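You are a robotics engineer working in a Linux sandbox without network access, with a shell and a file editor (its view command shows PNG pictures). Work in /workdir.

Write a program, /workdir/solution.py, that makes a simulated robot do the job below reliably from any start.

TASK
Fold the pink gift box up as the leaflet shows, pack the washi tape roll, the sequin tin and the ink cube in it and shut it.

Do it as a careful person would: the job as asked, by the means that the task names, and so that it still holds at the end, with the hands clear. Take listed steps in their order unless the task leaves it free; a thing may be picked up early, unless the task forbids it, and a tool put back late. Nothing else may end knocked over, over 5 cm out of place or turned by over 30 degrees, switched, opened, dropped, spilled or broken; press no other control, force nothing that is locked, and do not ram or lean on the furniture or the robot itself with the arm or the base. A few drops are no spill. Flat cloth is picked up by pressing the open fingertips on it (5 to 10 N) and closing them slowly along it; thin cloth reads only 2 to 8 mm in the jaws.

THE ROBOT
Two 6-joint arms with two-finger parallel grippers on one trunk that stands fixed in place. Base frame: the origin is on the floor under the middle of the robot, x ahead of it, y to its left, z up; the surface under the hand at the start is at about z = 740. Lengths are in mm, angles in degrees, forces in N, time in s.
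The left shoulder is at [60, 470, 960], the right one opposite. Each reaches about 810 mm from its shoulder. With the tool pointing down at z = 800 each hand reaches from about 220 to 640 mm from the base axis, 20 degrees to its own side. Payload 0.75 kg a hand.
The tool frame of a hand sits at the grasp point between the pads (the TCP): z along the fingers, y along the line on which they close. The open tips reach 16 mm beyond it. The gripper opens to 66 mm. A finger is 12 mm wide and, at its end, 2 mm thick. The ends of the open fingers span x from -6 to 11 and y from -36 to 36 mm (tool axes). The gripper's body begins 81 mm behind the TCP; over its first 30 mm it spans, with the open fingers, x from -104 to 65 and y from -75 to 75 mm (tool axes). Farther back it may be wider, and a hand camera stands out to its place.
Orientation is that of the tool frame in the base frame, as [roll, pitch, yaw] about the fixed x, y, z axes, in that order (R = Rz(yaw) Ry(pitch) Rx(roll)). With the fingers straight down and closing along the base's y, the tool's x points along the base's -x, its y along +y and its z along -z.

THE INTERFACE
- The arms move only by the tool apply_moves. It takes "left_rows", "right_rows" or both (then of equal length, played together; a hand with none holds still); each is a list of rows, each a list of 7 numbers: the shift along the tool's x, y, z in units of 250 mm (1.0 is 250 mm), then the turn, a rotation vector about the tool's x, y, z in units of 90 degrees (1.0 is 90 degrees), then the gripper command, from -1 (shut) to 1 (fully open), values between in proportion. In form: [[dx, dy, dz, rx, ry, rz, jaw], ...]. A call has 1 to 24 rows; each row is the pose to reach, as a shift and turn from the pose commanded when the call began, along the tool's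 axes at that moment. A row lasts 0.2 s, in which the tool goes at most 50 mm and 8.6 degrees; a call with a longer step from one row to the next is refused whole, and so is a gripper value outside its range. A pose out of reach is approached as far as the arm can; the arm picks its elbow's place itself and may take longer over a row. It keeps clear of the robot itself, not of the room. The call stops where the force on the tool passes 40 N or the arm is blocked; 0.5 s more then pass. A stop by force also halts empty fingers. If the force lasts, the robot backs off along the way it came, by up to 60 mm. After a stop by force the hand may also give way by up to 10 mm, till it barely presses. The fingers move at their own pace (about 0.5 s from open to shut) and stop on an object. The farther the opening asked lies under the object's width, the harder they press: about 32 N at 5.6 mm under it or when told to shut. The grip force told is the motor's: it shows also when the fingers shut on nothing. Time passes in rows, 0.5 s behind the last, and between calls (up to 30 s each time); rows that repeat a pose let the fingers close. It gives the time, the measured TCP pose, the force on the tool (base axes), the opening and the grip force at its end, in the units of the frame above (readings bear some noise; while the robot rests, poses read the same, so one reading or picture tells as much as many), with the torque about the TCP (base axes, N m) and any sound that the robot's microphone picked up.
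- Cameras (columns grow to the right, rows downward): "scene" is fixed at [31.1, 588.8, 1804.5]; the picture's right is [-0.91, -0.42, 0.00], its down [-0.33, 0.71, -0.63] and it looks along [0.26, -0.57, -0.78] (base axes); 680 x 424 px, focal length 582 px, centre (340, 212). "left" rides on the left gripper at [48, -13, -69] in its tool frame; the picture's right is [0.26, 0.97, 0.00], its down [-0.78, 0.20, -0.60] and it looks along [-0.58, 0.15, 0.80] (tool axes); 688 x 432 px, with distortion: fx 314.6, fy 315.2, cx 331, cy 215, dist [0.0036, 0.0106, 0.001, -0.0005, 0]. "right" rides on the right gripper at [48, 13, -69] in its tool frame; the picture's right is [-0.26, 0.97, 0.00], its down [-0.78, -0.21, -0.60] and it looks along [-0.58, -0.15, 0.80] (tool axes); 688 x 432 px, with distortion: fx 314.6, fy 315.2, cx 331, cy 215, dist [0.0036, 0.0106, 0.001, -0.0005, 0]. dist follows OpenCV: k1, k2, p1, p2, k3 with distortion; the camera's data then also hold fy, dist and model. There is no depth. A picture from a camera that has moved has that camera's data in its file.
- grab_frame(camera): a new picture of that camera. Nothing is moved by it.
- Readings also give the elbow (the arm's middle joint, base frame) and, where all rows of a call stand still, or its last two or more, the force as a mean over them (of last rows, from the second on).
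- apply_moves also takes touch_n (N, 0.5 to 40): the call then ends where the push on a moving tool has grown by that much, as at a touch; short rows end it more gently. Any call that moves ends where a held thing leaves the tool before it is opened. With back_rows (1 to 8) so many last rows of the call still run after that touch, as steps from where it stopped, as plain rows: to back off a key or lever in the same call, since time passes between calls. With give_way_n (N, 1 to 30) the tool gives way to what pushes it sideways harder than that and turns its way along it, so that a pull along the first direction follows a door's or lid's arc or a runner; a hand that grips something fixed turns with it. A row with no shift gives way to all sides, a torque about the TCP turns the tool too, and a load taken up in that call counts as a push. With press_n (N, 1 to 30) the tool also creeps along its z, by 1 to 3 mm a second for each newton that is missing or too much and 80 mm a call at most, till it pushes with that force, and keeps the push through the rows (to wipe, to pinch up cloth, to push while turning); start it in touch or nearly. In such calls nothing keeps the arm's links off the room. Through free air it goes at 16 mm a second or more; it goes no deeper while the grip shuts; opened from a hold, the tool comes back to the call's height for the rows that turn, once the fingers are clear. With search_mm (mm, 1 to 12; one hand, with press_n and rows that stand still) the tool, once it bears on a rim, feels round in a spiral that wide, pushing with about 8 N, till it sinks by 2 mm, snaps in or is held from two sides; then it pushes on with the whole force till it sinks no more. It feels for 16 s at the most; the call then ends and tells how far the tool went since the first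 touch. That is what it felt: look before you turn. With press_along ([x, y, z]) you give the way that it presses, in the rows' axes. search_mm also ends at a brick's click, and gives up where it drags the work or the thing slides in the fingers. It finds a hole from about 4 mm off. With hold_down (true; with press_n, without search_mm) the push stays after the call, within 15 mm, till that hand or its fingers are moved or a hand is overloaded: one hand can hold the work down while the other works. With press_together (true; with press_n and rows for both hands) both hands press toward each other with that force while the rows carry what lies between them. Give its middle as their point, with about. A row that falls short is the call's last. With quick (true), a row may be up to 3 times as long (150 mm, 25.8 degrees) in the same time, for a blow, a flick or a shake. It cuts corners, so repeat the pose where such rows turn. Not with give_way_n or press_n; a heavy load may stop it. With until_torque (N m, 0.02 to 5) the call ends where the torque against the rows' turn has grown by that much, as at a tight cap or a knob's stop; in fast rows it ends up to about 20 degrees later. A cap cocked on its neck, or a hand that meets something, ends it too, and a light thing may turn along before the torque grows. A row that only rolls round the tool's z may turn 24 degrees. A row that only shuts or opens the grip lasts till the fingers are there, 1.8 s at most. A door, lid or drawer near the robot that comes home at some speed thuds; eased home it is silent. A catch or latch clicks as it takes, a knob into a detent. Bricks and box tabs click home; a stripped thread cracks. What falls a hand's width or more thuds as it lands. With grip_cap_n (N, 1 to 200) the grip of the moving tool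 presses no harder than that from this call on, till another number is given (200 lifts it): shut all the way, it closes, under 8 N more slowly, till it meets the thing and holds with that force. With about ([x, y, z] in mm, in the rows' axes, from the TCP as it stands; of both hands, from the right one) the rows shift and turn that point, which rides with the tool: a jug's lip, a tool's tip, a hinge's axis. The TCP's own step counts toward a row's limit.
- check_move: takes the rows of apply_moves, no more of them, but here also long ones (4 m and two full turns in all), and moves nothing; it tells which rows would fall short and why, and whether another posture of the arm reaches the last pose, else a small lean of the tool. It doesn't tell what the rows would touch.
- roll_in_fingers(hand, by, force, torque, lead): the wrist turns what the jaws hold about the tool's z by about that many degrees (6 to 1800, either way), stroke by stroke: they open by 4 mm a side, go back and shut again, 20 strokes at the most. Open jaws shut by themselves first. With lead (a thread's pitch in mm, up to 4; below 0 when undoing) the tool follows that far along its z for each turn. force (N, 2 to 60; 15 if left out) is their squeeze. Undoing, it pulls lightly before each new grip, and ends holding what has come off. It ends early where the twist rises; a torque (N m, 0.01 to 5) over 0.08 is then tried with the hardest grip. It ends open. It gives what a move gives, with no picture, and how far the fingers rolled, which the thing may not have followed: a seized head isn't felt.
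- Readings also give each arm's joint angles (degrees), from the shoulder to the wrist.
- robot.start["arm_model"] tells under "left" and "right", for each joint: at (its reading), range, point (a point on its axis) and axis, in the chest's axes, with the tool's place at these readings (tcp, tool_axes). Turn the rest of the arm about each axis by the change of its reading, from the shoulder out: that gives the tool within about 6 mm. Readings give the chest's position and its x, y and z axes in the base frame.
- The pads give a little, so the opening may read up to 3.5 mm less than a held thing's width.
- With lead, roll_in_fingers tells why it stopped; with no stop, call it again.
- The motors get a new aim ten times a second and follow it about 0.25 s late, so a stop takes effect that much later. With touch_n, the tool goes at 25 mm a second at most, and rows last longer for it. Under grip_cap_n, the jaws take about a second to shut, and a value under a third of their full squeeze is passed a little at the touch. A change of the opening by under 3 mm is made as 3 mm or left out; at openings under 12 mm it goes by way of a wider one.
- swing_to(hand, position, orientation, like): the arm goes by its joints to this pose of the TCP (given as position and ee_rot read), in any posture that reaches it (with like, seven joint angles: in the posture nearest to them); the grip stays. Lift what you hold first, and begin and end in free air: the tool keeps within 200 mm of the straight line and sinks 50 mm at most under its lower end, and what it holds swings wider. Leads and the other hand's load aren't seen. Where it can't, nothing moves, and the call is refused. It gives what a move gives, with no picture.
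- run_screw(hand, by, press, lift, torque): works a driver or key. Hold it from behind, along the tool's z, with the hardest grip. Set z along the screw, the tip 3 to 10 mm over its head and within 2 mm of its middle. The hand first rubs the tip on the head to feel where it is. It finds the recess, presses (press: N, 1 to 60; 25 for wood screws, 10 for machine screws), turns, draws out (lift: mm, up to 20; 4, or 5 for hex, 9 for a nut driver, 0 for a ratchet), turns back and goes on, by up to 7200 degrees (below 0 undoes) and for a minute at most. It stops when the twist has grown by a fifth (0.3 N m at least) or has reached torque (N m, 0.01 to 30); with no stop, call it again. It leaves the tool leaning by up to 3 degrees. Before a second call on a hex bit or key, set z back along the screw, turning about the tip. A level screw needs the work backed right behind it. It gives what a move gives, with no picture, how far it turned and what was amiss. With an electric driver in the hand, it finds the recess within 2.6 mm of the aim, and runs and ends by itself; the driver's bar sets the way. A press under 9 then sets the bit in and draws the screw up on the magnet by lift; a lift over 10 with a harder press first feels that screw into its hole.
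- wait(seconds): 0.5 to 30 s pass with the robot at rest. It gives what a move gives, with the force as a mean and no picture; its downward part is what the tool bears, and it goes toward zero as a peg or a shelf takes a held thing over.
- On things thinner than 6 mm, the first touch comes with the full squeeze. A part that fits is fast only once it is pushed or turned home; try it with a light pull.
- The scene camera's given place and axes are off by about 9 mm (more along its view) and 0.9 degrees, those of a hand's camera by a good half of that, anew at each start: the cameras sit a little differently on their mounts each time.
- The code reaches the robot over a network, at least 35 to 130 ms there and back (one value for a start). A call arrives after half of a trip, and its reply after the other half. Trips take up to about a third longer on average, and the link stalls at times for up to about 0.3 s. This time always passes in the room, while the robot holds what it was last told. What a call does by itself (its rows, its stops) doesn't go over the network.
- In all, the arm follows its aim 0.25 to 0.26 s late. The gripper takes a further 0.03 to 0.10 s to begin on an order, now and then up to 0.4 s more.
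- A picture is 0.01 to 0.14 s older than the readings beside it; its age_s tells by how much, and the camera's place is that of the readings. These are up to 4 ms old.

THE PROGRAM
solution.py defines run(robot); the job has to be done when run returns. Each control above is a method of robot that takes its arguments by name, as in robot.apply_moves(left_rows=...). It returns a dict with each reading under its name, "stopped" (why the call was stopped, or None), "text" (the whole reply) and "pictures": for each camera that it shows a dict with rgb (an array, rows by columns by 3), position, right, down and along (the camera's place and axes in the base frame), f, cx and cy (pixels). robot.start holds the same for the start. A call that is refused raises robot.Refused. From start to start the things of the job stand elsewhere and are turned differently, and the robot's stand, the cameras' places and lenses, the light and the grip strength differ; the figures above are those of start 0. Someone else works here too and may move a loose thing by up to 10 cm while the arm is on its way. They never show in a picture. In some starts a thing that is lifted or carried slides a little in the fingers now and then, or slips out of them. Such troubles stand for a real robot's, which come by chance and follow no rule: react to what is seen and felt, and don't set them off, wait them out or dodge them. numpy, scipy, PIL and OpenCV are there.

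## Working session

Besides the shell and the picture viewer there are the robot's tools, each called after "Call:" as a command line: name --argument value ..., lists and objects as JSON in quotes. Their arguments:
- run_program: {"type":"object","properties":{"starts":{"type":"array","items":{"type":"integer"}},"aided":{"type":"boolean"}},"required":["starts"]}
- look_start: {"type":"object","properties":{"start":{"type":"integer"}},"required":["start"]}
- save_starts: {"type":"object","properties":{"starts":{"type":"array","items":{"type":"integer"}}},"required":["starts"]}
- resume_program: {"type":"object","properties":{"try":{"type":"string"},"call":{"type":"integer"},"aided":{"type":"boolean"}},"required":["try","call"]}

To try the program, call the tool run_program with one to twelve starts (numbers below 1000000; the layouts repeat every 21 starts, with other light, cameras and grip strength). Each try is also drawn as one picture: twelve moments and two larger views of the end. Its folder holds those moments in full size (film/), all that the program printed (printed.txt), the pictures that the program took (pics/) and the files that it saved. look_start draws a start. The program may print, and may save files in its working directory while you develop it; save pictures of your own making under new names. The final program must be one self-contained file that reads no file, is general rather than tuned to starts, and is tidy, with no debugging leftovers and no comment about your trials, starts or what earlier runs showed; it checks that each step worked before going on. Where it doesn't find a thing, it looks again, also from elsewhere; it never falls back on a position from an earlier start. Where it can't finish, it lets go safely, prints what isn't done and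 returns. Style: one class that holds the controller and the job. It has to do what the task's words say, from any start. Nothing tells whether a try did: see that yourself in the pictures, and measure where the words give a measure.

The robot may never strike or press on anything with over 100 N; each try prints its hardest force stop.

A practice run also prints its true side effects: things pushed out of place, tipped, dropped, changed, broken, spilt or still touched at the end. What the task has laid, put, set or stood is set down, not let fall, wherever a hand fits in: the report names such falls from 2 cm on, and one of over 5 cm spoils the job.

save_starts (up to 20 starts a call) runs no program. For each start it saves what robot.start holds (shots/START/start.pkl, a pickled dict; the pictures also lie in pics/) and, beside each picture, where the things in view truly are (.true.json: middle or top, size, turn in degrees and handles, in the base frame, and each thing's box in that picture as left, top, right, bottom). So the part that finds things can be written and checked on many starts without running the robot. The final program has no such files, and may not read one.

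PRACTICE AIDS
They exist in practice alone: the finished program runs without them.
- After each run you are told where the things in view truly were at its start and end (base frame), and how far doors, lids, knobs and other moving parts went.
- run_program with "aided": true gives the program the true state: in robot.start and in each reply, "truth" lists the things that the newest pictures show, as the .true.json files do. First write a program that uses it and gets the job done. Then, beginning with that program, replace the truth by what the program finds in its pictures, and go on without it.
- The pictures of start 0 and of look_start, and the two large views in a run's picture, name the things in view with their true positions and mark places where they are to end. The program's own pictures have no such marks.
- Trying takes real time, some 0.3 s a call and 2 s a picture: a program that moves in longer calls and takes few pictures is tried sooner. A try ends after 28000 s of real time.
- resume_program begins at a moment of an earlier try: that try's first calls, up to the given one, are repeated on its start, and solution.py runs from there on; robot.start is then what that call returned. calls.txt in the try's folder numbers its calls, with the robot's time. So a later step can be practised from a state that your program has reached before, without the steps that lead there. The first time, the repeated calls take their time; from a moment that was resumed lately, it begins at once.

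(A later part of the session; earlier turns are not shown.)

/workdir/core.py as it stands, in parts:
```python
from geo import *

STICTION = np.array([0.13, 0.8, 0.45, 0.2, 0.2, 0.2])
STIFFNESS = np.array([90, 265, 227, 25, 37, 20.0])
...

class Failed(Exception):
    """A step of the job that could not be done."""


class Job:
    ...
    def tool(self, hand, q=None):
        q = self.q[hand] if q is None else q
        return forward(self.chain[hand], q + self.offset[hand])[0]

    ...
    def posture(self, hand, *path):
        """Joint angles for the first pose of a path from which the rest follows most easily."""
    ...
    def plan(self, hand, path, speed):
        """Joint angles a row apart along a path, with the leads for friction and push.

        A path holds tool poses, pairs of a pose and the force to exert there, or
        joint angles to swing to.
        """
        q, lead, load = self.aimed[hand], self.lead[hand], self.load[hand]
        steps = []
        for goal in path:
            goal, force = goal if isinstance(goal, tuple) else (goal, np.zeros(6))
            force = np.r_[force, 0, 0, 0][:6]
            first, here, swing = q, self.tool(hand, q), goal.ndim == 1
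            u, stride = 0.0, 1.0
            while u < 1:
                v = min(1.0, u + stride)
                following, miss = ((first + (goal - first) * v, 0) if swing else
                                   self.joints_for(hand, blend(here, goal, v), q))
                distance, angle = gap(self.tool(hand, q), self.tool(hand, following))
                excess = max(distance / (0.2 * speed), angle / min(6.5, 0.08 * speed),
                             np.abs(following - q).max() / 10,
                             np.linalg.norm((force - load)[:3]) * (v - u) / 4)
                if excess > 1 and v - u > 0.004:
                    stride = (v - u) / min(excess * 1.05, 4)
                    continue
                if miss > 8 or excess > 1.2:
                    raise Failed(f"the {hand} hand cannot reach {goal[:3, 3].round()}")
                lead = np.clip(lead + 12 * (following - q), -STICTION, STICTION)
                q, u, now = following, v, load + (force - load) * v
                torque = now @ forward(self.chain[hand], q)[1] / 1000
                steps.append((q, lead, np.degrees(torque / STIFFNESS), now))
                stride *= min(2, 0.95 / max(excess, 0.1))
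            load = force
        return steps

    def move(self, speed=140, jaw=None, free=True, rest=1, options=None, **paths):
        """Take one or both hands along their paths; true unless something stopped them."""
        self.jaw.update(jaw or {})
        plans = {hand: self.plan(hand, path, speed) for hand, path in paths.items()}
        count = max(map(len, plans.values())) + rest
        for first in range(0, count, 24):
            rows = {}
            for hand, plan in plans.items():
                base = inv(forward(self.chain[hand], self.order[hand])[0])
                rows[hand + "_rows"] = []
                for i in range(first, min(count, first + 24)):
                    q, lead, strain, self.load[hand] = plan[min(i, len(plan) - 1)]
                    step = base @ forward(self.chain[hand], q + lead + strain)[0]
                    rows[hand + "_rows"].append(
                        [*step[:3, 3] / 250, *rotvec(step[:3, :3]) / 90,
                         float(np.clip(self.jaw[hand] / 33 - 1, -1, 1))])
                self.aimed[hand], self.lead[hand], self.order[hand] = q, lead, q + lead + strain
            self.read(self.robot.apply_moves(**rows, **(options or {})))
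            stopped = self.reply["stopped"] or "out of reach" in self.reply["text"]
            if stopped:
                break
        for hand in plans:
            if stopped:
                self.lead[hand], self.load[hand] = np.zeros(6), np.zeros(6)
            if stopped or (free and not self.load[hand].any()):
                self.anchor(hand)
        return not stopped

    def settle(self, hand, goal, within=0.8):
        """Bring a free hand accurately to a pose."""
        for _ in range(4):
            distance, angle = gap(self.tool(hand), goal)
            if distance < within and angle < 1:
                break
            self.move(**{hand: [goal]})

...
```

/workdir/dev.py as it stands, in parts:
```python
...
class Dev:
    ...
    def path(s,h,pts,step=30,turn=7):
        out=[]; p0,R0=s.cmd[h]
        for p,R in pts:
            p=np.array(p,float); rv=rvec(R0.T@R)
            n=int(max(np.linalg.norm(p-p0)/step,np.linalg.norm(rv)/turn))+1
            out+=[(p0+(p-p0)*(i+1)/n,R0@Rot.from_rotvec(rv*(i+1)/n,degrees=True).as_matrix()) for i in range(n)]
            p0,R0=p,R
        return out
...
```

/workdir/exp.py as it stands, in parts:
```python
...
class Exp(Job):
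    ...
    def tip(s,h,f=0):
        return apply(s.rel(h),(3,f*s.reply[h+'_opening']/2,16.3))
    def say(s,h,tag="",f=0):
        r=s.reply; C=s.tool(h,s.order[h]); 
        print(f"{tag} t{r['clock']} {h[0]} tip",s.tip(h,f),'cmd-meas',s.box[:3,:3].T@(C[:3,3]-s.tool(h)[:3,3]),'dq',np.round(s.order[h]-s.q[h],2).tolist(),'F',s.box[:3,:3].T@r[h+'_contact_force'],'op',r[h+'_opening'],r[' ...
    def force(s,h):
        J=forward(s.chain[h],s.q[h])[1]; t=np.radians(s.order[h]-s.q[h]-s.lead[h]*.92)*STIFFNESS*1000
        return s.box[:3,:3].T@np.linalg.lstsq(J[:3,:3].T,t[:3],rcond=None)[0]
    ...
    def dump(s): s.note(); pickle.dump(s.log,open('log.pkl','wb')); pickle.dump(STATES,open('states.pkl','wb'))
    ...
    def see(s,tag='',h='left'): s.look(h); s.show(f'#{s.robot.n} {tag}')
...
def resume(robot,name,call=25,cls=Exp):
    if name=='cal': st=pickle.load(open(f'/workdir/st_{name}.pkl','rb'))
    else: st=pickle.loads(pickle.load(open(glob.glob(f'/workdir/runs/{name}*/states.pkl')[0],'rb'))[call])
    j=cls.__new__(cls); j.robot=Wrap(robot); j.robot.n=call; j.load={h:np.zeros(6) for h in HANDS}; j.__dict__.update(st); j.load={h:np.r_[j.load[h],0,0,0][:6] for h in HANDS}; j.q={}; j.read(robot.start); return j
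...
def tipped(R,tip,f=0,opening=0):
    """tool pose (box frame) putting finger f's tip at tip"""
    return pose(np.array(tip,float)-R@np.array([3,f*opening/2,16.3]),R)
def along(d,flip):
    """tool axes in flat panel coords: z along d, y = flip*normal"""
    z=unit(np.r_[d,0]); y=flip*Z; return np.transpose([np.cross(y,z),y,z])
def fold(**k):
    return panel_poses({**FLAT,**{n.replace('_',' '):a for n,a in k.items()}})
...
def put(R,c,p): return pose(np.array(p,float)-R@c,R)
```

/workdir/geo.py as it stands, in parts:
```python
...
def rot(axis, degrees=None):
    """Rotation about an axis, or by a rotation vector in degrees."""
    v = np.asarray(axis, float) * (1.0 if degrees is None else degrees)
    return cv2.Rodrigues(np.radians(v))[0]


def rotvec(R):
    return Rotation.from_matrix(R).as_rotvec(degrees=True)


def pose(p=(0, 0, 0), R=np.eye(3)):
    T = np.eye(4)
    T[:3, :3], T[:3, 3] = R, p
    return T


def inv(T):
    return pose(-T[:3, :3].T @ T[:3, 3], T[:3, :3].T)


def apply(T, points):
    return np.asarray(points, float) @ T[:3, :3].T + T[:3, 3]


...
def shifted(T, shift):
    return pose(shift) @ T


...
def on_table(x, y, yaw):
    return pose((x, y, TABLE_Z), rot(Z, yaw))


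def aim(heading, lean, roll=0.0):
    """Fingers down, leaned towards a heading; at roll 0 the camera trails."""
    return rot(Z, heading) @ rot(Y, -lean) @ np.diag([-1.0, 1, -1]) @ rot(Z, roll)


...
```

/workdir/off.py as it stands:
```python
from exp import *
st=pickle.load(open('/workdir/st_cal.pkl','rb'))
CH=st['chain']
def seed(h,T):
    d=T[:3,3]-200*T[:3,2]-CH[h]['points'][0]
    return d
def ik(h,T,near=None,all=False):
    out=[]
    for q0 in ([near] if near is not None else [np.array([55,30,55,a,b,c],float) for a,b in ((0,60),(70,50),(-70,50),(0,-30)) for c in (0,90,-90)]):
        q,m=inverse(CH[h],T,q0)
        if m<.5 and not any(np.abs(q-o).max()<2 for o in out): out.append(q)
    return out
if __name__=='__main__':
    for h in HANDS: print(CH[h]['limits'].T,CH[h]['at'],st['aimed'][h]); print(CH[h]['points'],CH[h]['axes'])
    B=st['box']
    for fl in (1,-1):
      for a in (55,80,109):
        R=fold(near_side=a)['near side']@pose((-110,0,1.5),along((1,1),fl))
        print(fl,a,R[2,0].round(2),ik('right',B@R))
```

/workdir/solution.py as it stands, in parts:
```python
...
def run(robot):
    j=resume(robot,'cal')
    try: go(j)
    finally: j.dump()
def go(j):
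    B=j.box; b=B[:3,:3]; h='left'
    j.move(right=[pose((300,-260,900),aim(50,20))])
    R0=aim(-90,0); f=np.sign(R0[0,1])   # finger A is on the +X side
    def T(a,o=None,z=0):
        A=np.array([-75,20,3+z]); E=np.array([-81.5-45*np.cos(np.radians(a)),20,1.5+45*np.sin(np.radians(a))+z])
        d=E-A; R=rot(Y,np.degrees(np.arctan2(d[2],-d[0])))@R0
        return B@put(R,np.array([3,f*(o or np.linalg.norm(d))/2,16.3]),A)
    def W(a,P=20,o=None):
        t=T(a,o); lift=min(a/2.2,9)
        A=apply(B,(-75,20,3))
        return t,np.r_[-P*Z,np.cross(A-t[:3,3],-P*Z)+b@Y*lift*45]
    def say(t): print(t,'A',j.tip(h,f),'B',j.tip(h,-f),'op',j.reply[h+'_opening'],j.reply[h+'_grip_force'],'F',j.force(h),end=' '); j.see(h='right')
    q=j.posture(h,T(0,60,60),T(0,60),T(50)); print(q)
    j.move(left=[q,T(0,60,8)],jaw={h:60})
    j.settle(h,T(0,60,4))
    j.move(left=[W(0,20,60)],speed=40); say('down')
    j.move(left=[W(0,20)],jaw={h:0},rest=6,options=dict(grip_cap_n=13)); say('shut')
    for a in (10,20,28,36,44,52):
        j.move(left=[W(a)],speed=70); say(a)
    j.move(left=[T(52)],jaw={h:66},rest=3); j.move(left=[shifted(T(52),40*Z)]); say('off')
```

Call:
resume_program --try "006_start3" --call 25 --aided true

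```text
start 3: the program crashed; ended at 59 s after 1 calls; force stops 0; side effects: none; picture: runs/019_start3/film.png
truly, at the start (base frame, mm): pink gift box middle [416.0, 35.0, 741.0], turned 179.0 degrees; washi tape roll middle [380.0, -333.0, 750.0], turned -89.0 degrees; pink gift box inside top [416.0, 33.0, 743.0], turned 179.0 degrees; sequin tin middle [453.0, -317.0, 750.0], turned -84.0 degrees; ink cube middle [537.0, -336.0, 750.0], turned -82.0 degrees; pink gift box right side middle [312.0, 37.0, 741.0], turned to 0.0 degrees (shut 90.0, open 0.0); price board middle [409.0, -487.0, 777.0], turned -90.0 degrees; ball nut middle [329.0, -455.0, 752.0], turned -90.0 degrees; pink gift box right front ear middle [314.0, 134.0, 741.0], turned to -0.0 degrees (shut 90.0, open 0.0); pink gift box lid flap middle [411.0, -233.0, 741.0], turned to 0.0 degrees (shut 90.0, open 0.0); pink gift box front wall middle [418.0, 129.0, 741.0], turned to -0.0 degrees (shut 90.0, open 0.0); pink gift box right back ear middle [310.0, -57.0, 741.0], turned to 0.0 degrees (shut 90.0, open 0.0); header sign middle [489.0, -487.0, 779.0], turned -90.0 degrees; pink gift box wall top middle [419.0, 155.0, 741.0], turned to -0.0 degrees (shut 90.0, open 0.0); pink gift box back wall middle [414.0, -59.0, 741.0], turned to -0.0 degrees (shut 90.0, open 0.0); stand post middle [574.0, -452.0, 835.0], turned -90.0 degrees
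truly, at the end (base frame, mm): pink gift box middle [416.0, 35.0, 741.0], turned 179.0 degrees; washi tape roll middle [380.0, -333.0, 750.0], turned -89.0 degrees; pink gift box inside top [416.0, 33.0, 743.0], turned 179.0 degrees; sequin tin middle [453.0, -317.0, 750.0], turned -84.0 degrees; ink cube middle [537.0, -336.0, 750.0], turned -82.0 degrees; pink gift box right lid wing middle [318.0, -149.0, 741.0], turned to 0.0 degrees (shut 90.0, open 0.0); pink gift box lid flap middle [411.0, -233.0, 741.0], turned to 0.0 degrees (shut 90.0, open 0.0); pink gift box lid middle [412.0, -148.0, 741.0], turned to 0.0 degrees (shut 90.0, open 0.0); ball nut middle [329.0, -455.0, 752.0], turned -90.0 degrees; pink gift box right back ear middle [310.0, -57.0, 741.0], turned to 0.0 degrees (shut 90.0, open 0.0); pink gift box back wall middle [414.0, -59.0, 741.0], turned to -0.0 degrees (shut 90.0, open 0.0); price board middle [409.0, -487.0, 777.0], turned -90.0 degrees; pink gift box inner wall middle [419.0, 181.0, 741.0], turned to 0.0 degrees (shut 90.0, open 0.0); pink gift box left lid wing middle [506.0, -153.0, 741.0], turned to 0.0 degrees (shut 90.0, open 0.0); pink gift box right front ear middle [314.0, 134.0, 741.0], turned to -0.0 degrees (shut 90.0, open 0.0); pink gift box wall top middle [419.0, 155.0, 741.0], turned to -0.0 degrees (shut 90.0, open 0.0)
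truly, parts that move: pink gift box right side turns from 90 (shut) to 0 (open) degrees: 0 at the start, 0 to 0 on the way, 0 at the end; pink gift box right front ear turns from 90 (shut) to 0 (open) degrees: -0 at the start, -0 to -0 on the way, -0 at the end; pink gift box lid flap turns from 90 (shut) to 0 (open) degrees: 0 at the start, 0 to 0 on the way, 0 at the end; pink gift box front wall turns from 90 (shut) to 0 (open) degrees: -0 at the start, -0 to -0 on the way, -0 at the end; pink gift box right back ear turns from 90 (shut) to 0 (open) degrees: 0 at the start, 0 to 0 on the way, 0 at the end; pink gift box wall top turns from 90 (shut) to 0 (open) degrees: -0 at the start, -0 to -0 on the way, -0 at the end; pink gift box back wall turns from 90 (shut) to 0 (open) degrees: -0 at the start, -0 to -0 on the way, -0 at the end; pink gift box right lid wing turns from 90 (shut) to 0 (open) degrees: 0 at the start, 0 to 0 on the way, 0 at the end
Traceback (most recent call last):
  File "solution.py", line 5, in run
    try: go(j)
         ~~^^^
  File "solution.py", line 20, in go
    q=j.posture(h,T(0,60,60),T(0,60),T(50)); print(q)
  File "/workdir/core.py", line 70, in posture
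    raise Failed(f"the {hand} hand cannot reach {path[0][:3, 3].round()}")
core.Failed: the left hand cannot reach [318.  50. 818.]
```

```bash
cd /workdir && cat > dry.py <<'E'
"""kinematic dry run of solution.py: python dry.py"""
import sys,os; sys.path.insert(0,'/workdir'); os.makedirs('/tmp/dry',exist_ok=True); os.chdir('/tmp/dry')
import exp; from exp import *
import importlib.util
class Fake:
    Refused=RuntimeError
    def __init__(s): s.start={'fake':1}; s.t=0; s.j=None
    def rep(s):
        r=dict(stopped=None,text='',clock=s.t,pictures={})
        for h in HANDS: r.update({h+'_opening':max(s.j.jaw[h],2),h+'_grip_force':0,h+'_contact_force':np.zeros(3)})
        return r
    def apply_moves(s,**k):
        for h in HANDS:
            if h+'_rows' in k:
                R=np.vstack([np.zeros(7),k[h+'_rows']]); 
                for a,b in zip(R,R[1:]):
                    d=np.linalg.norm(a[:3]-b[:3])*250; an=np.linalg.norm(rotvec(rot(a[3:6]*90).T@rot(b[3:6]*90)))
                    if d>50 or an>8.6: print('ROW TOO LONG',h,d,an)
                n=len(R)-1
        s.t+=.2*n+.5; return s.rep()
    def wait(s,seconds): return s.rep()
F=Fake()
def read(j,r):
    F.j=j; j.reply=F.rep(); j.q={h:j.aimed[h].copy() for h in HANDS}
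Job.read=read
def look(j,h): j.robot.n+=1; return None
Exp.look=look
sp=importlib.util.spec_from_file_location('sol','/workdir/solution.py'); m=importlib.util.module_from_spec(sp); sp.loader.exec_module(m)
if len(sys.argv)<2:
    import io,contextlib
    buf=io.StringIO()
    try:
        with contextlib.redirect_stdout(buf): m.run(F)
    finally: print([l for l in buf.getvalue().split('\n') if 'TOO' in l or l.startswith('!')])
else: m.run(F)
print('dry ok',F.t)
E
sed -i 's/\[-75,20,3+z\]/[-75,45,3+z]/; s/,20,1.5+45/,45,1.5+45/; s/(-75,20,3)/(-75,45,3)/; s/T(0,60),T(50))/T(0,60),T(44))/; s/(10,20,28,36,44,52)/(10,20,28,36,44)/; s/T(52)/T(44)/g' solution.py; python dry.py
```

```text
[]
dry ok 18.400000000000002
```

Call:
resume_program --try "006_start3" --call 25 --aided true

```text
start 3: the program ran to its end; ended at 80 s after 23 calls; force stops 1, the hardest at 40 N; side effects: none; picture: runs/020_start3/film.png
truly, at the start (base frame, mm): pink gift box middle [416.0, 35.0, 741.0], turned 179.0 degrees; washi tape roll middle [380.0, -333.0, 750.0], turned -89.0 degrees; pink gift box inside top [416.0, 33.0, 743.0], turned 179.0 degrees; sequin tin middle [453.0, -317.0, 750.0], turned -84.0 degrees; ink cube middle [537.0, -336.0, 750.0], turned -82.0 degrees; pink gift box right side middle [312.0, 37.0, 741.0], turned to 0.0 degrees (shut 90.0, open 0.0); price board middle [409.0, -487.0, 777.0], turned -90.0 degrees; ball nut middle [329.0, -455.0, 752.0], turned -90.0 degrees; pink gift box right front ear middle [314.0, 134.0, 741.0], turned to -0.0 degrees (shut 90.0, open 0.0); pink gift box lid flap middle [411.0, -233.0, 741.0], turned to 0.0 degrees (shut 90.0, open 0.0); pink gift box front wall middle [418.0, 129.0,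 741.0], turned to -0.0 degrees (shut 90.0, open 0.0); pink gift box right back ear middle [310.0, -57.0, 741.0], turned to 0.0 degrees (shut 90.0, open 0.0); header sign middle [489.0, -487.0, 779.0], turned -90.0 degrees; pink gift box wall top middle [419.0, 155.0, 741.0], turned to -0.0 degrees (shut 90.0, open 0.0); pink gift box back wall middle [414.0, -59.0, 741.0], turned to -0.0 degrees (shut 90.0, open 0.0); stand post middle [574.0, -452.0, 835.0], turned -90.0 degrees
truly, at the end (base frame, mm): pink gift box middle [416.0, 31.0, 742.0], turned 180.0 degrees; washi tape roll middle [380.0, -333.0, 750.0], turned -89.0 degrees; pink gift box inside top [416.0, 29.0, 743.0], turned 180.0 degrees; sequin tin middle [453.0, -317.0, 750.0], turned -84.0 degrees; ink cube middle [537.0, -336.0, 750.0], turned -82.0 degrees; pink gift box right front ear middle [312.0, 128.0, 742.0], turned to 0.2 degrees (shut 90.0, open 0.0); pink gift box right side middle [312.0, 31.0, 742.0], turned to 0.6 degrees (shut 90.0, open 0.0); pink gift box front wall middle [416.0, 125.0, 742.0], turned to 0.2 degrees (shut 90.0, open 0.0); pink gift box wall top middle [417.0, 151.0, 742.0], turned to -0.0 degrees (shut 90.0, open 0.0); pink gift box inner wall middle [417.0, 176.0, 742.0], turned to -0.0 degrees (shut 90.0, open 0.0); pink gift box right back ear middle [312.0, -62.0, 742.0], turned to 0.1 degrees (shut 90.0, open 0.0); pink gift box back wall middle [415.0, -64.0, 742.0], turned to -0.0 degrees (shut 90.0, open 0.0); pink gift box right lid wing middle [321.0, -155.0, 742.0], turned to 0.3 degrees (shut 90.0, open 0.0); pink gift box lid flap middle [415.0, -237.0, 742.0], turned to -0.0 degrees (shut 90.0, open 0.0); pink gift box left front ear middle [520.0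, 127.0, 742.0], turned to 0.1 degrees (shut 90.0, open 0.0); pink gift box left side middle [520.0, 30.0, 742.0], turned to 0.1 degrees (shut 90.0, open 0.0)
truly, parts that move: pink gift box right side turns from 90 (shut) to 0 (open) degrees: 0 at the start, 0 to 0.6 on the way, 0.6 at the end; pink gift box right front ear turns from 90 (shut) to 0 (open) degrees: -0 at the start, -0 to 0.2 on the way, 0.2 at the end; pink gift box lid flap turns from 90 (shut) to 0 (open) degrees: 0 at the start, 0 to 0 on the way, -0 at the end; pink gift box front wall turns from 90 (shut) to 0 (open) degrees: -0 at the start, -0 to 0.2 on the way, 0.2 at the end; pink gift box right back ear turns from 90 (shut) to 0 (open) degrees: 0 at the start, 0 to 0.1 on the way, 0.1 at the end; pink gift box wall top turns from 90 (shut) to 0 (open) degrees: -0 at the start, -0 to -0 on the way, -0 at the end; pink gift box back wall turns from 90 (shut) to 0 (open) degrees: -0 at the start, -0 to -0 on the way, -0 at the end; pink gift box right lid wing turns from 90 (shut) to 0 (open) degrees: 0 at the start, 0 to 0.3 on the way, 0.3 at the end
[ 57.1  33.2  89.1  -1.9  59.1 -33.9]
down A [-75.5  46.2   3. ] B [-135.7   46.2    1.2] op 60.2 0.4 F [  1.   -1.2 -22.5] #33  TRUTH [([416.0, 35.0, 741.0], -1.0, 0)] {}
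shut A [-76.3  46.4   2.9] B [-126.7   46.4    1.7] op 50.4 12.6 F [  1.2  -2.5 -23.1] #35  TRUTH [([416.0, 35.0, 741.0], -1.0, 0)] {}
10 A [-84.8  48.4   3.1] B [-97.9  48.3   4.7] op 13.2 2.7 F [ -6.8   2.7 -14.9] #37  TRUTH [([408.0, 38.0, 742.0], -1.0, 0)] {}
20 A [-92.2  50.1   3.2] B [-92.2  50.1   3.2] op 0.0 1.0 F [  0.1  -5.5 -19. ] #39  TRUTH [([402.0, 40.0, 742.0], 0.0, 0)] {}
28 A [-92.   50.2   3. ] B [-92.   50.2   3. ] op 0.0 0.1 F [ -3.5   0.6 -12. ] #41  TRUTH [([402.0, 40.0, 741.0], 0.0, 0)] {}
36 A [-92.   50.    3.1] B [-92.   50.    3.1] op 0.0 0.0 F [  0.8  -3.1 -14.5] #43  TRUTH [([402.0, 40.0, 741.0], 0.0, 0)] {}
44 A [-91.6  49.7   3.2] B [-91.6  49.7   3.2] op 0.0 0.0 F [-3.1  4.1 -8.4] #45  TRUTH [([402.0, 40.0, 741.0], 0.0, 0)] {}
STOP 46 stopped in row 2 (left hand): the force on the tool passed its limit at 40 N (the readings are from after the stop); the commanded pose is now the measured one []
off A [-65.   51.6  27.5] B [-117.    50.7   67.8] op 65.8 0.1 F [ 0.1 -0.1  0.6] #48  TRUTH [([416.0, 31.0, 742.0], 0.0, 0)] {'right side': 0.6}
```

```bash
cd /workdir && python - <<'E'
s=open('solution.py').read()
s=s.replace("""    j.move(left=[W(0,20,60)],speed=40); say('down')
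    j.move(left=[W(0,20)],""","""    j.move(left=[(T(-3,60),-22*Z)],speed=40); say('down')
    j.move(left=[(T(-3),-22*Z)],""").replace("(10,20,28,36,44)","(4,10,18,26,34,44)").replace("say(a)\n","say(a)\n        if j.reply[h+'_opening']<40: return\n").replace("W(a)]","W(a,22)]")
open('solution.py','w').write(s)
E
python dry.py
```

```text
[]
dry ok 10.600000000000001
```

Call:
resume_program --try "006_start3" --call 25 --aided true

```text
start 3: the program ran to its end; ended at 69 s after 9 calls; force stops 0; side effects: gift box right side is still touched; picture: runs/021_start3/film.png
truly, at the start (base frame, mm): pink gift box middle [416.0, 35.0, 741.0], turned 179.0 degrees; washi tape roll middle [380.0, -333.0, 750.0], turned -89.0 degrees; pink gift box inside top [416.0, 33.0, 743.0], turned 179.0 degrees; sequin tin middle [453.0, -317.0, 750.0], turned -84.0 degrees; ink cube middle [537.0, -336.0, 750.0], turned -82.0 degrees; pink gift box right side middle [312.0, 37.0, 741.0], turned to 0.0 degrees (shut 90.0, open 0.0); price board middle [409.0, -487.0, 777.0], turned -90.0 degrees; ball nut middle [329.0, -455.0, 752.0], turned -90.0 degrees; pink gift box right front ear middle [314.0, 134.0, 741.0], turned to -0.0 degrees (shut 90.0, open 0.0); pink gift box lid flap middle [411.0, -233.0, 741.0], turned to 0.0 degrees (shut 90.0, open 0.0); pink gift box front wall middle [418.0, 129.0, 741.0], turned to -0.0 degrees (shut 90.0, open 0.0); pink gift box right back ear middle [310.0, -57.0, 741.0], turned to 0.0 degrees (shut 90.0, open 0.0); header sign middle [489.0, -487.0, 779.0], turned -90.0 degrees; pink gift box wall top middle [419.0, 155.0, 741.0], turned to -0.0 degrees (shut 90.0, open 0.0); pink gift box back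 wall middle [414.0, -59.0, 741.0], turned to -0.0 degrees (shut 90.0, open 0.0); stand post middle [574.0, -452.0, 835.0], turned -90.0 degrees
truly, at the end (base frame, mm): pink gift box middle [415.0, 35.0, 742.0], turned 180.0 degrees; washi tape roll middle [380.0, -333.0, 750.0], turned -89.0 degrees; pink gift box inside top [415.0, 34.0, 743.0], turned 180.0 degrees; sequin tin middle [453.0, -317.0, 750.0], turned -84.0 degrees; ink cube middle [537.0, -336.0, 750.0], turned -82.0 degrees; pink gift box right side middle [311.0, 36.0, 744.0], turned to 6.2 degrees (shut 90.0, open 0.0); pink gift box right front ear middle [312.0, 133.0, 744.0], turned to 0.2 degrees (shut 90.0, open 0.0); pink gift box front wall middle [416.0, 130.0, 742.0], turned to 0.1 degrees (shut 90.0, open 0.0); pink gift box wall top middle [416.0, 155.0, 742.0], turned to -0.0 degrees (shut 90.0, open 0.0); pink gift box right back ear middle [311.0, -58.0, 744.0], turned to 0.1 degrees (shut 90.0, open 0.0); pink gift box inner wall middle [416.0, 181.0, 742.0], turned to -0.0 degrees (shut 90.0, open 0.0); pink gift box back wall middle [415.0, -59.0, 742.0], turned to 0.0 degrees (shut 90.0, open 0.0); pink gift box right lid wing middle [320.0, -150.0, 742.0], turned to 0.1 degrees (shut 90.0, open 0.0); pink gift box lid flap middle [414.0, -232.0, 742.0], turned to -0.0 degrees (shut 90.0, open 0.0); pink gift box left side middle [519.0, 35.0, 742.0], turned to 0.0 degrees (shut 90.0, open 0.0); pink gift box left front ear middle [520.0, 131.0, 742.0], turned to -0.0 degrees (shut 90.0, open 0.0)
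truly, parts that move: pink gift box right side turns from 90 (shut) to 0 (open) degrees: 0 at the start, 0 to 6.2 on the way, 6.2 at the end; pink gift box right front ear turns from 90 (shut) to 0 (open) degrees: -0 at the start, -0 to 0.2 on the way, 0.2 at the end; pink gift box lid flap turns from 90 (shut) to 0 (open) degrees: 0 at the start, 0 to 0 on the way, -0 at the end; pink gift box front wall turns from 90 (shut) to 0 (open) degrees: -0 at the start, -0 to 0.1 on the way, 0.1 at the end; pink gift box right back ear turns from 90 (shut) to 0 (open) degrees: 0 at the start, 0 to 0.1 on the way, 0.1 at the end; pink gift box wall top turns from 90 (shut) to 0 (open) degrees: -0 at the start, -0 to -0 on the way, -0 at the end; pink gift box back wall turns from 90 (shut) to 0 (open) degrees: -0 at the start, -0 to -0 on the way, 0 at the end; pink gift box right lid wing turns from 90 (shut) to 0 (open) degrees: 0 at the start, 0 to 0.1 on the way, 0.1 at the end
[ 57.1  33.2  89.1  -1.9  59.1 -33.9]
down A [-77.2  47.9   4.2] B [-136.9   47.9    0.1] op 59.9 0.1 F [  5.7  -8.3 -30.6] #30  TRUTH [([416.0, 35.0, 741.0], -1.0, 0)] {}
shut A [-89.3  46.5   2.9] B [-128.1   46.7    0.5] op 38.9 11.5 F [  6.3  -5.2 -29.1] #32  TRUTH [([414.0, 35.0, 742.0], -1.0, 0)] {}
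4 A [-89.   46.1   3.3] B [-127.8   46.1    5.1] op 38.9 11.8 F [  6.4  -6.1 -29.9] #34  TRUTH [([415.0, 35.0, 742.0], 0.0, 0)] {'right side': 6.2}
```

```bash
cd /workdir && cat > solution.py <<'E'
import sys; sys.path.insert(0,'/workdir')
from exp import *
def run(robot):
    j=resume(robot,'cal')
    try: go(j)
    finally: j.dump()
def go(j):
    B=j.box; b=B[:3,:3]; h='left'
    j.move(right=[pose((300,-260,900),aim(50,20))])
    R0=aim(-90,0); f=np.sign(R0[0,1])   # finger A is on the +X side
    def T(a,o=None,z=0):
        A=np.array([-74,45,2.9+z]); E=np.array([-81.5-45*np.cos(np.radians(a)),45,.2+45*np.sin(np.radians(a))+z])
        d=E-A; R=rot(Y,np.degrees(np.arctan2(d[2],-d[0])))@R0
        return B@put(R,np.array([3,f*(o or np.linalg.norm(d))/2,16.3]),A)
    def W(a,P=20,o=None,share=1):
        t=T(a,o); lift=min(a/2.2,9)
        A=apply(B,(-74,45,3))
        return t,np.r_[-P*Z,share*np.cross(A-t[:3,3],-P*Z)+b@Y*lift*45]
    def say(t): print(t,'A',j.tip(h,f),'B',j.tip(h,-f),'op',j.reply[h+'_opening'],j.reply[h+'_grip_force'],'F',j.force(h),end=' '); j.see(h='right')
    q=j.posture(h,T(0,60,60),T(0,60),T(44)); print(q)
    j.move(left=[q,T(0,60,8)],jaw={h:60})
    j.settle(h,T(0,60,4))
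    j.move(left=[W(0,20,60,0),W(0,20,60,.6)],speed=40); say('down')
    j.move(left=[W(0,20,None,.6)],jaw={h:46},rest=6,options=dict(grip_cap_n=15)); say('shut')
    for a in (4,10,18,26,34,44):
        j.move(left=[W(a,20)],speed=70); say(a)
        if j.reply[h+'_grip_force']<3: return
    j.move(left=[T(44)],jaw={h:66},rest=3); j.move(left=[shifted(T(44),40*Z)]); say('off')
E
python dry.py
```

```text
[]
dry ok 10.600000000000001
```

Call:
resume_program --try "006_start3" --call 25 --aided true

```text
start 3: the program ran to its end; ended at 79 s after 23 calls; force stops 1, the hardest at 40 N; side effects: none; picture: runs/022_start3/film.png
truly, at the start (base frame, mm): pink gift box middle [416.0, 35.0, 741.0], turned 179.0 degrees; washi tape roll middle [380.0, -333.0, 750.0], turned -89.0 degrees; pink gift box inside top [416.0, 33.0, 743.0], turned 179.0 degrees; sequin tin middle [453.0, -317.0, 750.0], turned -84.0 degrees; ink cube middle [537.0, -336.0, 750.0], turned -82.0 degrees; pink gift box right side middle [312.0, 37.0, 741.0], turned to 0.0 degrees (shut 90.0, open 0.0); price board middle [409.0, -487.0, 777.0], turned -90.0 degrees; ball nut middle [329.0, -455.0, 752.0], turned -90.0 degrees; pink gift box right front ear middle [314.0, 134.0, 741.0], turned to -0.0 degrees (shut 90.0, open 0.0); pink gift box lid flap middle [411.0, -233.0, 741.0], turned to 0.0 degrees (shut 90.0, open 0.0); pink gift box front wall middle [418.0, 129.0, 741.0], turned to -0.0 degrees (shut 90.0, open 0.0); pink gift box right back ear middle [310.0, -57.0, 741.0], turned to 0.0 degrees (shut 90.0, open 0.0); header sign middle [489.0, -487.0, 779.0], turned -90.0 degrees; pink gift box wall top middle [419.0, 155.0, 741.0], turned to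 -0.0 degrees (shut 90.0, open 0.0); pink gift box back wall middle [414.0, -59.0, 741.0], turned to -0.0 degrees (shut 90.0, open 0.0); stand post middle [574.0, -452.0, 835.0], turned -90.0 degrees
truly, at the end (base frame, mm): pink gift box middle [420.0, 32.0, 742.0], turned 179.0 degrees; washi tape roll middle [380.0, -333.0, 750.0], turned -89.0 degrees; pink gift box inside top [420.0, 30.0, 743.0], turned 179.0 degrees; sequin tin middle [453.0, -317.0, 750.0], turned -84.0 degrees; ink cube middle [537.0, -336.0, 750.0], turned -82.0 degrees; pink gift box right side middle [317.0, 33.0, 748.0], turned to 16.7 degrees (shut 90.0, open 0.0); pink gift box right front ear middle [318.0, 129.0, 748.0], turned to 0.0 degrees (shut 90.0, open 0.0); pink gift box front wall middle [421.0, 126.0, 742.0], turned to 0.1 degrees (shut 90.0, open 0.0); pink gift box wall top middle [421.0, 152.0, 742.0], turned to -0.0 degrees (shut 90.0, open 0.0); pink gift box inner wall middle [421.0, 177.0, 742.0], turned to -0.0 degrees (shut 90.0, open 0.0); pink gift box right back ear middle [316.0, -61.0, 748.0], turned to 0.0 degrees (shut 90.0, open 0.0); pink gift box back wall middle [419.0, -63.0, 742.0], turned to -0.0 degrees (shut 90.0, open 0.0); pink gift box right lid wing middle [324.0, -154.0, 742.0], turned to 0.0 degrees (shut 90.0, open 0.0); pink gift box lid flap middle [417.0, -236.0, 741.0], turned to -0.0 degrees (shut 90.0, open 0.0); pink gift box left side middle [524.0, 31.0, 742.0], turned to 0.2 degrees (shut 90.0, open 0.0); pink gift box left front ear middle [525.0, 127.0, 742.0], turned to -0.0 degrees (shut 90.0, open 0.0)
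truly, parts that move: pink gift box right side turns from 90 (shut) to 0 (open) degrees: 0 at the start, 0 to 43.2 on the way, 16.7 at the end; pink gift box right front ear turns from 90 (shut) to 0 (open) degrees: -0 at the start, -0 to -0 on the way, 0 at the end; pink gift box lid flap turns from 90 (shut) to 0 (open) degrees: 0 at the start, 0 to 0 on the way, -0 at the end; pink gift box front wall turns from 90 (shut) to 0 (open) degrees: -0 at the start, -0 to 0.1 on the way, 0.1 at the end; pink gift box right back ear turns from 90 (shut) to 0 (open) degrees: 0 at the start, 0 to 0 on the way, 0 at the end; pink gift box wall top turns from 90 (shut) to 0 (open) degrees: -0 at the start, -0 to -0 on the way, -0 at the end; pink gift box back wall turns from 90 (shut) to 0 (open) degrees: -0 at the start, -0 to 0.1 on the way, -0 at the end; pink gift box right lid wing turns from 90 (shut) to 0 (open) degrees: 0 at the start, 0 to 0 on the way, 0 at the end
[ 57.5  32.9  89.7  -3.2  58.  -32.7]
down A [-74.8  45.5   2.9] B [-135.    45.8    0.2] op 60.2 0.4 F [ -1.2   1.6 -19.7] #31  TRUTH [([416.0, 35.0, 741.0], -1.0, 0)] {}
shut A [-75.6  45.6   2.7] B [-127.1   45.7    0.5] op 51.5 10.1 F [  0.   -0.6 -21.3] #33  TRUTH [([415.0, 35.0, 741.0], -1.0, 0)] {'right side': 0.5}
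4 A [-75.9  45.6   2.7] B [-127.1   45.6    3.9] op 51.2 9.9 F [ -3.8   4.4 -17.2] #35  TRUTH [([415.0, 35.0, 741.0], -1.0, 0)] {'right side': 4.8}
10 A [-75.9  45.5   2.9] B [-126.6   45.6    8.3] op 51.0 8.8 F [ -0.8   1.  -20.5] #37  TRUTH [([415.0, 35.0, 741.0], -1.0, 0)] {'right side': 10.2}
18 A [-75.4  45.1   3. ] B [-124.9   45.2   14.3] op 50.7 8.1 F [ -3.7   5.6 -17. ] #39  TRUTH [([415.0, 35.0, 741.0], -1.0, 0)] {'right side': 18.2}
26 A [-75.6  45.4   3.2] B [-122.8   45.4   19.9] op 50.1 7.5 F [  1.4  -0.5 -22.8] #41  TRUTH [([415.0, 35.0, 741.0], -1.0, 0)] {'right side': 25.8}
34 A [-75.7  44.8   3.1] B [-119.8   44.7   25. ] op 49.3 5.9 F [ -0.8   3.2 -20. ] #43  TRUTH [([416.0, 35.0, 741.0], -1.0, 0)] {'right side': 33.7}
44 A [-74.5  43.5   3.7] B [-114.3   43.4   31.2] op 48.4 4.7 F [ -2.1   6.1 -19.8] #45  TRUTH [([417.0, 34.0, 741.0], -1.0, 0)] {'right side': 43.2}
STOP 46 stopped in row 2 (left hand): the force on the tool passed its limit at 40 N (the readings are from after the stop); the commanded pose is now the measured one []
off A [-66.4  47.   33. ] B [-120.2   46.7   71.4] op 66.1 0.1 F [-0.7  1.   1. ] #48  TRUTH [([420.0, 32.0, 742.0], -1.0, 0)] {'right side': 16.7}
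```

```bash
cd /workdir
cp solution.py e022.py
cat > solution.py <<'E'
import sys; sys.path.insert(0,'/workdir')
from exp import *
def run(robot):
    j=resume(robot,'022',45)
    try: go(j)
    finally: j.dump()
def go(j):
    B=j.box; b=B[:3,:3]; h='left'
    def say(t): print(t,'tips',j.tip(h,1),j.tip(h,-1),'op',j.reply[h+'_opening'],j.reply[h+'_grip_force'],'F',j.force(h),end=' '); j.see(h='right')
    j.robot.wait(seconds=4); say('held')
    now=j.tool(h)
    j.move(left=[shifted(now,3*Z)],speed=60); say('unloaded')
    j.move(left=[shifted(now,b@(-8,0,10))],jaw={h:66},rest=2,speed=60); j.move(left=[shifted(now,b@(-8,0,45))]); say('off')
    d=(np.cos(np.radians(30)),-np.sin(np.radians(30)))
    def G(a,r=22,n=0,flip=-1):
        return B@fold(near_side=a)['near side']@pose((-81.5-r,10,1.5+n),along(d,flip))
    flip=-1 if (G(90)[:3,0]@now[:3,0])>0 else 1
    j.move(left=[G(65,65,0,flip),G(65,27,-2,flip)],jaw={h:50}); say('straddle')
    j.move(left=[G(65,22,0,flip)],jaw={h:0},rest=5,options=dict(grip_cap_n=200)); say('shut')
    for a,t in ((70,0),(90,0),(90,5),(110,0),(110,5),(120,0)):
        j.move(left=[(G(a,22,0,flip),-3*Z)],jaw={h:0},speed=120,rest=3); 
        if t: j.robot.wait(seconds=t)
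        say((a,t))
        j.move(left=[G(a-22,26,0,flip)],jaw={h:40},speed=120,rest=3); say('open')
        j.move(left=[G(a-22,22,0,flip)],jaw={h:0},rest=4)
E
python dry.py
```

```text
[]Traceback (most recent call last):
  File "/workdir/dry.py", line 33, in <module>
    with contextlib.redirect_stdout(buf): m.run(F)
                                          ~~~~~^^^
  File "/workdir/solution.py", line 5, in run
    try: go(j)
         ~~^^^
  File "/workdir/solution.py", line 21, in go
    j.move(left=[(G(a,22,0,flip),-3*Z)],jaw={h:0},speed=120,rest=3);
    ~~~~~~^^^^^^^^^^^^^^^^^^^^^^^^^^^^^^^^^^^^^^^^^^^^^^^^^^^^^^^^^
  File "/workdir/exp.py", line 21, in move
    s.note(); r=Job.move(s,*a,**k); s.note()
                ~~~~~~~~^^^^^^^^^^
  File "/workdir/core.py", line 110, in move
    plans = {hand: self.plan(hand, path, speed) for hand, path in paths.items()}
                   ~~~~~~~~~^^^^^^^^^^^^^^^^^^^
  File "/workdir/core.py", line 98, in plan
    raise Failed(f"the {hand} hand cannot reach {goal[:3, 3].round()}")
core.Failed: the left hand cannot reach [334.  43. 762.]
```

Call:
resume_program --try "022_start3" --call 45 --aided true

```text
start 3: the program crashed; ended at 96 s after 12 calls; force stops 0; side effects: gift box right side is still touched; picture: runs/023_start3/film.png
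truly, at the start (base frame, mm): pink gift box middle [416.0, 35.0, 741.0], turned 179.0 degrees; washi tape roll middle [380.0, -333.0, 750.0], turned -89.0 degrees; pink gift box inside top [416.0, 33.0, 743.0], turned 179.0 degrees; sequin tin middle [453.0, -317.0, 750.0], turned -84.0 degrees; ink cube middle [537.0, -336.0, 750.0], turned -82.0 degrees; pink gift box right side middle [312.0, 37.0, 741.0], turned to 0.0 degrees (shut 90.0, open 0.0); price board middle [409.0, -487.0, 777.0], turned -90.0 degrees; ball nut middle [329.0, -455.0, 752.0], turned -90.0 degrees; pink gift box right front ear middle [314.0, 134.0, 741.0], turned to -0.0 degrees (shut 90.0, open 0.0); pink gift box lid flap middle [411.0, -233.0, 741.0], turned to 0.0 degrees (shut 90.0, open 0.0); pink gift box front wall middle [418.0, 129.0, 741.0], turned to -0.0 degrees (shut 90.0, open 0.0); pink gift box right back ear middle [310.0, -57.0, 741.0], turned to 0.0 degrees (shut 90.0, open 0.0); header sign middle [489.0, -487.0, 779.0], turned -90.0 degrees; pink gift box wall top middle [419.0, 155.0, 741.0], turned to -0.0 degrees (shut 90.0, open 0.0); pink gift box back wall middle [414.0, -59.0, 741.0], turned to -0.0 degrees (shut 90.0, open 0.0); stand post middle [574.0, -452.0, 835.0], turned -90.0 degrees
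truly, at the end (base frame, mm): pink gift box middle [457.0, 14.0, 757.0], turned 170.0 degrees; washi tape roll middle [380.0, -333.0, 750.0], turned -89.0 degrees; pink gift box inside top [457.0, 12.0, 758.0], turned 170.0 degrees; sequin tin middle [453.0, -317.0, 750.0], turned -84.0 degrees; ink cube middle [537.0, -336.0, 750.0], turned -82.0 degrees; pink gift box right side middle [356.0, 31.0, 742.0], turned to 10.6 degrees (shut 90.0, open 0.0); pink gift box right front ear middle [372.0, 126.0, 742.0], turned to 0.3 degrees (shut 90.0, open 0.0); pink gift box right back ear middle [341.0, -61.0, 742.0], turned to 0.0 degrees (shut 90.0, open 0.0); pink gift box front wall middle [473.0, 107.0, 757.0], turned to 0.2 degrees (shut 90.0, open 0.0); pink gift box back wall middle [442.0, -79.0, 758.0], turned to 2.7 degrees (shut 90.0, open 0.0); pink gift box lid flap middle [411.0, -249.0, 769.0], turned to -0.0 degrees (shut 90.0, open 0.0); pink gift box wall top middle [477.0, 132.0, 757.0], turned to 0.0 degrees (shut 90.0, open 0.0); pink gift box right lid wing middle [334.0, -154.0, 746.0], turned to 1.2 degrees (shut 90.0, open 0.0); pink gift box inner wall middle [482.0, 158.0, 757.0], turned to -0.0 degrees (shut 90.0, open 0.0); pink gift box lid middle [426.0, -166.0, 763.0], turned to 0.9 degrees (shut 90.0, open 0.0); pink gift box left side middle [558.0, -3.0, 776.0], turned to 0.1 degrees (shut 90.0, open 0.0)
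truly, parts that move: pink gift box right side turns from 90 (shut) to 0 (open) degrees: 0 at the start, 0 to 43.2 on the way, 10.6 at the end; pink gift box right front ear turns from 90 (shut) to 0 (open) degrees: -0 at the start, -0 to 0.3 on the way, 0.3 at the end; pink gift box lid flap turns from 90 (shut) to 0 (open) degrees: 0 at the start, 0 to 0 on the way, -0 at the end; pink gift box front wall turns from 90 (shut) to 0 (open) degrees: -0 at the start, -0 to 0.2 on the way, 0.2 at the end; pink gift box right back ear turns from 90 (shut) to 0 (open) degrees: 0 at the start, 0 to 0 on the way, 0 at the end; pink gift box wall top turns from 90 (shut) to 0 (open) degrees: -0 at the start, -0 to -0 on the way, 0 at the end; pink gift box back wall turns from 90 (shut) to 0 (open) degrees: -0 at the start, -0 to 3.2 on the way, 2.7 at the end; pink gift box right lid wing turns from 90 (shut) to 0 (open) degrees: 0 at the start, 0 to 1.2 on the way, 1.2 at the end
held tips [-74.5  43.5   3.6] [-114.3   43.4   31.1] op 48.4 3.5 F [ -2.1   6.2 -19.7] #47  TRUTH [([417.0, 34.0, 741.0], -1.0, 0)] {'right side': 43.2}
unloaded tips [-74.4  42.8   5.8] [-112.7   42.4   32.2] op 46.5 0.1 F [ 0.1 -0.1  0.6] #49  TRUTH [([418.0, 33.0, 742.0], -1.0, 0)] {'right side': 20.9}
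off tips [-73.4  44.1  45.8] [-127.9   44.    83.3] op 66.1 0.1 F [ 0.1 -0.1  0.6] #52  TRUTH [([421.0, 32.0, 741.0], -1.0, 0)] {'right side': 20.9}
straddle tips [-67.5   0.8  26.7] [-113.2    0.8    5.3] op 50.4 0.0 F [ 0.6 -0.9 -1. ] #55  TRUTH [([429.0, 24.0, 759.0], -3.0, 12)] {'right side': 11.8, 'back wall': 3.2, 'right lid wing': 1.0, 'lid': 1.0}
shut tips [-82.3   5.1   5.4] [-82.3   5.1   5.4] op 0.0 15.9 F [ 0.6 -0.8 -1. ] #57  TRUTH [([457.0, 14.0, 757.0], -10.0, 11)] {'right side': 10.6, 'back wall': 2.7, 'right lid wing': 1.2, 'lid': 0.9}
Traceback (most recent call last):
  File "solution.py", line 5, in run
    try: go(j)
         ~~^^^
  File "solution.py", line 21, in go
    j.move(left=[(G(a,22,0,flip),-3*Z)],jaw={h:0},speed=120,rest=3);
    ~~~~~~^^^^^^^^^^^^^^^^^^^^^^^^^^^^^^^^^^^^^^^^^^^^^^^^^^^^^^^^^
  File "/workdir/exp.py", line 21, in move
    s.note(); r=Job.move(s,*a,**k); s.note()
                ~~~~~~~~^^^^^^^^^^
  File "/workdir/core.py", line 110, in move
    plans = {hand: self.plan(hand, path, speed) for hand, path in paths.items()}
                   ~~~~~~~~~^^^^^^^^^^^^^^^^^^^
  File "/workdir/core.py", line 98, in plan
    raise Failed(f"the {hand} hand cannot reach {goal[:3, 3].round()}")
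core.Failed: the left hand cannot reach [334.  43. 762.]
```

```bash
cd /workdir
cat > t2.py <<'E'
from off import *
st=pickle.loads(pickle.load(open(glob.glob('/workdir/runs/023*/states.pkl')[0],'rb'))[55])
print(st['aimed'])
B=st['box']
d=(np.cos(np.radians(30)),-np.sin(np.radians(30)))
for a in (65,70,90,110,120):
  for flip in (1,-1):
    print(a,flip,ik('left',B@fold(near_side=a)['near side']@pose((-81.5-22,10,1.5),along(d,flip)))[:1])
E
python t2.py
```

```text
{'left': array([  58.9,   33.5,  113.2, -158. ,    7.8,  117.2]), 'right': array([ 38.4,  -8.8, 135.7,   8.7,  35.3, -16.2])}
65 1 [array([ 58.2,  35.2, 112.2,  18.5,  -5.9, -59.1])]
65 -1 [array([ 58.2,  35.2, 112.3,  17.5,  -6. , 121.8])]
70 1 [array([  56.3,   35.1,  110.2,  104.3,    2.7, -144. ])]
70 -1 [array([ 56.3,  35.1, 110.2, 106. ,   2.8,  34.2])]
90 1 [array([ 49.1,  38.2,  99.6,  47.5,  27.2, -82.5])]
90 -1 [array([49.1, 38.2, 99.6, 47.7, 27.1, 97.2])]
110 1 [array([ 43.2,  46.2,  85.6,  46.9,  51.3, -74.2])]
110 -1 [array([ 43.2,  46.2,  85.7,  47.1,  51.2, 105.6])]
120 1 [array([ 40.9,  51.6,  77.5,  48.1,  62.6, -70.1])]
120 -1 [array([ 40.9,  51.6,  77.6,  48.2,  62.6, 109.9])]
```

```bash
cd /workdir && python - <<'E'
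s=open('core.py').read()
s=s.replace('''        q, lead, load = self.aimed[hand], self.lead[hand], self.load[hand]
        steps = []
        for goal in path:
            goal, force = goal if isinstance(goal, tuple) else (goal, np.zeros(6))
            force = np.r_[force, 0, 0, 0][:6]
''','''        q, lead, load, jaw = self.aimed[hand], self.lead[hand], self.load[hand], self.jaw[hand]
        steps = []
        for goal, force, opening in (p if isinstance(p, Stop) else Stop(*p) if isinstance(p, tuple) else Stop(p) for p in path):
            force, opening = np.r_[force, np.zeros(6)][:6], jaw if opening is None else opening
''')
s=s.replace('''                             np.abs(following - q).max() / 10,
''','''                             np.abs(following - q).max() / 10, abs(opening - jaw) * (v - u) / 16,
''')
s=s.replace("steps.append((q, lead, np.degrees(torque / STIFFNESS), now))","steps.append((q, lead, np.degrees(torque / STIFFNESS), now, jaw + (opening - jaw) * v))")
s=s.replace("            load = force\n","            load, jaw = force, opening\n")
s=s.replace("q, lead, strain, self.load[hand] = plan","q, lead, strain, self.load[hand], self.jaw[hand] = plan")
s=s.replace('''class Failed''','''Stop = namedtuple("Stop", "pose load jaw", defaults=((), None))


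class Failed''')
s=s.replace("from geo import *\n","from collections import namedtuple\nfrom geo import *\n")
open('core.py','w').write(s)
E
cat > solution.py <<'E'
import sys; sys.path.insert(0,'/workdir')
from exp import *
def run(robot):
    j=resume(robot,'cal')
    try: go(j)
    finally: j.dump()
def go(j):
    h='left'
    def say(t): print(t,'tips',j.tip(h,1),j.tip(h,-1),'op',j.reply[h+'_opening'],j.reply[h+'_grip_force'],'F',j.force(h),end=' '); j.see(h='right')
    j.move(right=[pose((300,-260,900),aim(50,20))])
    # drag
    Hd=tipped(aim(-80,15),(0,0,2.5)); B=j.box; S=on_table(416,55,8)
    j.move(left=[j.posture(h,shifted(B@Hd,70*Z)),shifted(B@Hd,8*Z)],jaw={h:66})
    j.move(left=[(B@Hd,-10*Z)],speed=40); grip=inv(j.tool(h))@B
    j.move(left=[(S@Hd,-10*Z)],speed=60); T=j.tool(h)@grip; say('drag')
    j.box=on_table(*T[:2,3],rotvec(T[:3,:3])[2]); print(j.box[:3,3],rotvec(j.box[:3,:3]))
    j.move(left=[j.tool(h),shifted(j.tool(h),40*Z)],speed=80)
    B=j.box; b=B[:3,:3]; s=-1; name='near side'
    R0=aim(-90,0); f=-s*np.sign(R0[0,1])
    def T(a,o=None,z=0):
        A=np.array([s*74,45,2.9+z]); E=np.array([s*(81.5+45*np.cos(np.radians(a))),45,.2+45*np.sin(np.radians(a))+z])
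        d=E-A; R=rot(Y,-s*np.degrees(np.arctan2(d[2],s*d[0])))@R0
        return B@put(R,np.array([3,f*(o or np.linalg.norm(d))/2,16.3]),A)
    def W(a,P=20,o=None,share=1,jaw=None,lift=None):
        t=T(a,o); lift=min(a/2.2,7) if lift is None else lift
        return t,np.r_[-P*Z,share*np.cross(apply(B,(s*74,45,3))-t[:3,3],-P*Z)-s*b@Y*lift*45],jaw
    j.move(left=[(T(0,60,30),(),60),T(0,60,6)])
    j.settle(h,T(0,60,4))
    j.move(left=[W(0,20,60,0),W(0,20,60,.6)],speed=40); say('down')
    j.move(left=[W(0,20,None,.6)],jaw={h:46},rest=6,options=dict(grip_cap_n=15)); say('shut')
    j.move(left=[W(a) for a in (10,20,30)],jaw={h:46},speed=80)
    j.move(left=[W(a) for a in (40,50,60)],jaw={h:41},speed=80,rest=2); say(60)
    j.move(left=[W(50,15,lift=3),W(40,8,lift=0)],speed=80); say('back')
    j.move(left=[T(40,None,2),(T(40,None,6),(),66),shifted(T(40),60*Z)],speed=100); say('off')
    def G(a,r=22,n=0,flip=1,phi=0):
        return B@fold(near_side=a)[name]@pose((s*(81.5+r+16.3),10,1.5+n),along((-s*np.cos(np.radians(phi)),-np.sin(np.radians(phi))),flip))
    flip=1 if (G(90)[:3,0]@j.tool(h)[:3,0])>0 else -1
    # straddle: edge at 38 deg is 45*sin(38)=27.7 outside the 76 deg plane, 35.5 along it
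    j.move(left=[(G(76,55,-18,flip),(),42),G(76,14,-18,flip)]); say('straddle')
    j.move(left=[(G(76,16,-10,flip),(),16),(G(76,22,0,flip),(),0)],rest=4,speed=50,options=dict(grip_cap_n=200)); say('shut')
    r=22
    for a,t in ((80,0),(80,5),(100,0),(115,0),(115,5),(125,0)):
        j.move(left=[(G(a,r,0,flip),-3*Z)],speed=120,rest=3); 
        if t: j.robot.wait(seconds=t)
        say((a,t))
        j.move(left=[G(a-28,r,0,flip),(G(a-28,r,0,flip),(),30)],speed=120,rest=2); say('open'); r=10
        j.move(left=[G(a-28,r,0,flip),(G(a-28,r,0,flip),(),0)],rest=4)
E
python dry.py
```

```text
[]
dry ok 67.5
```

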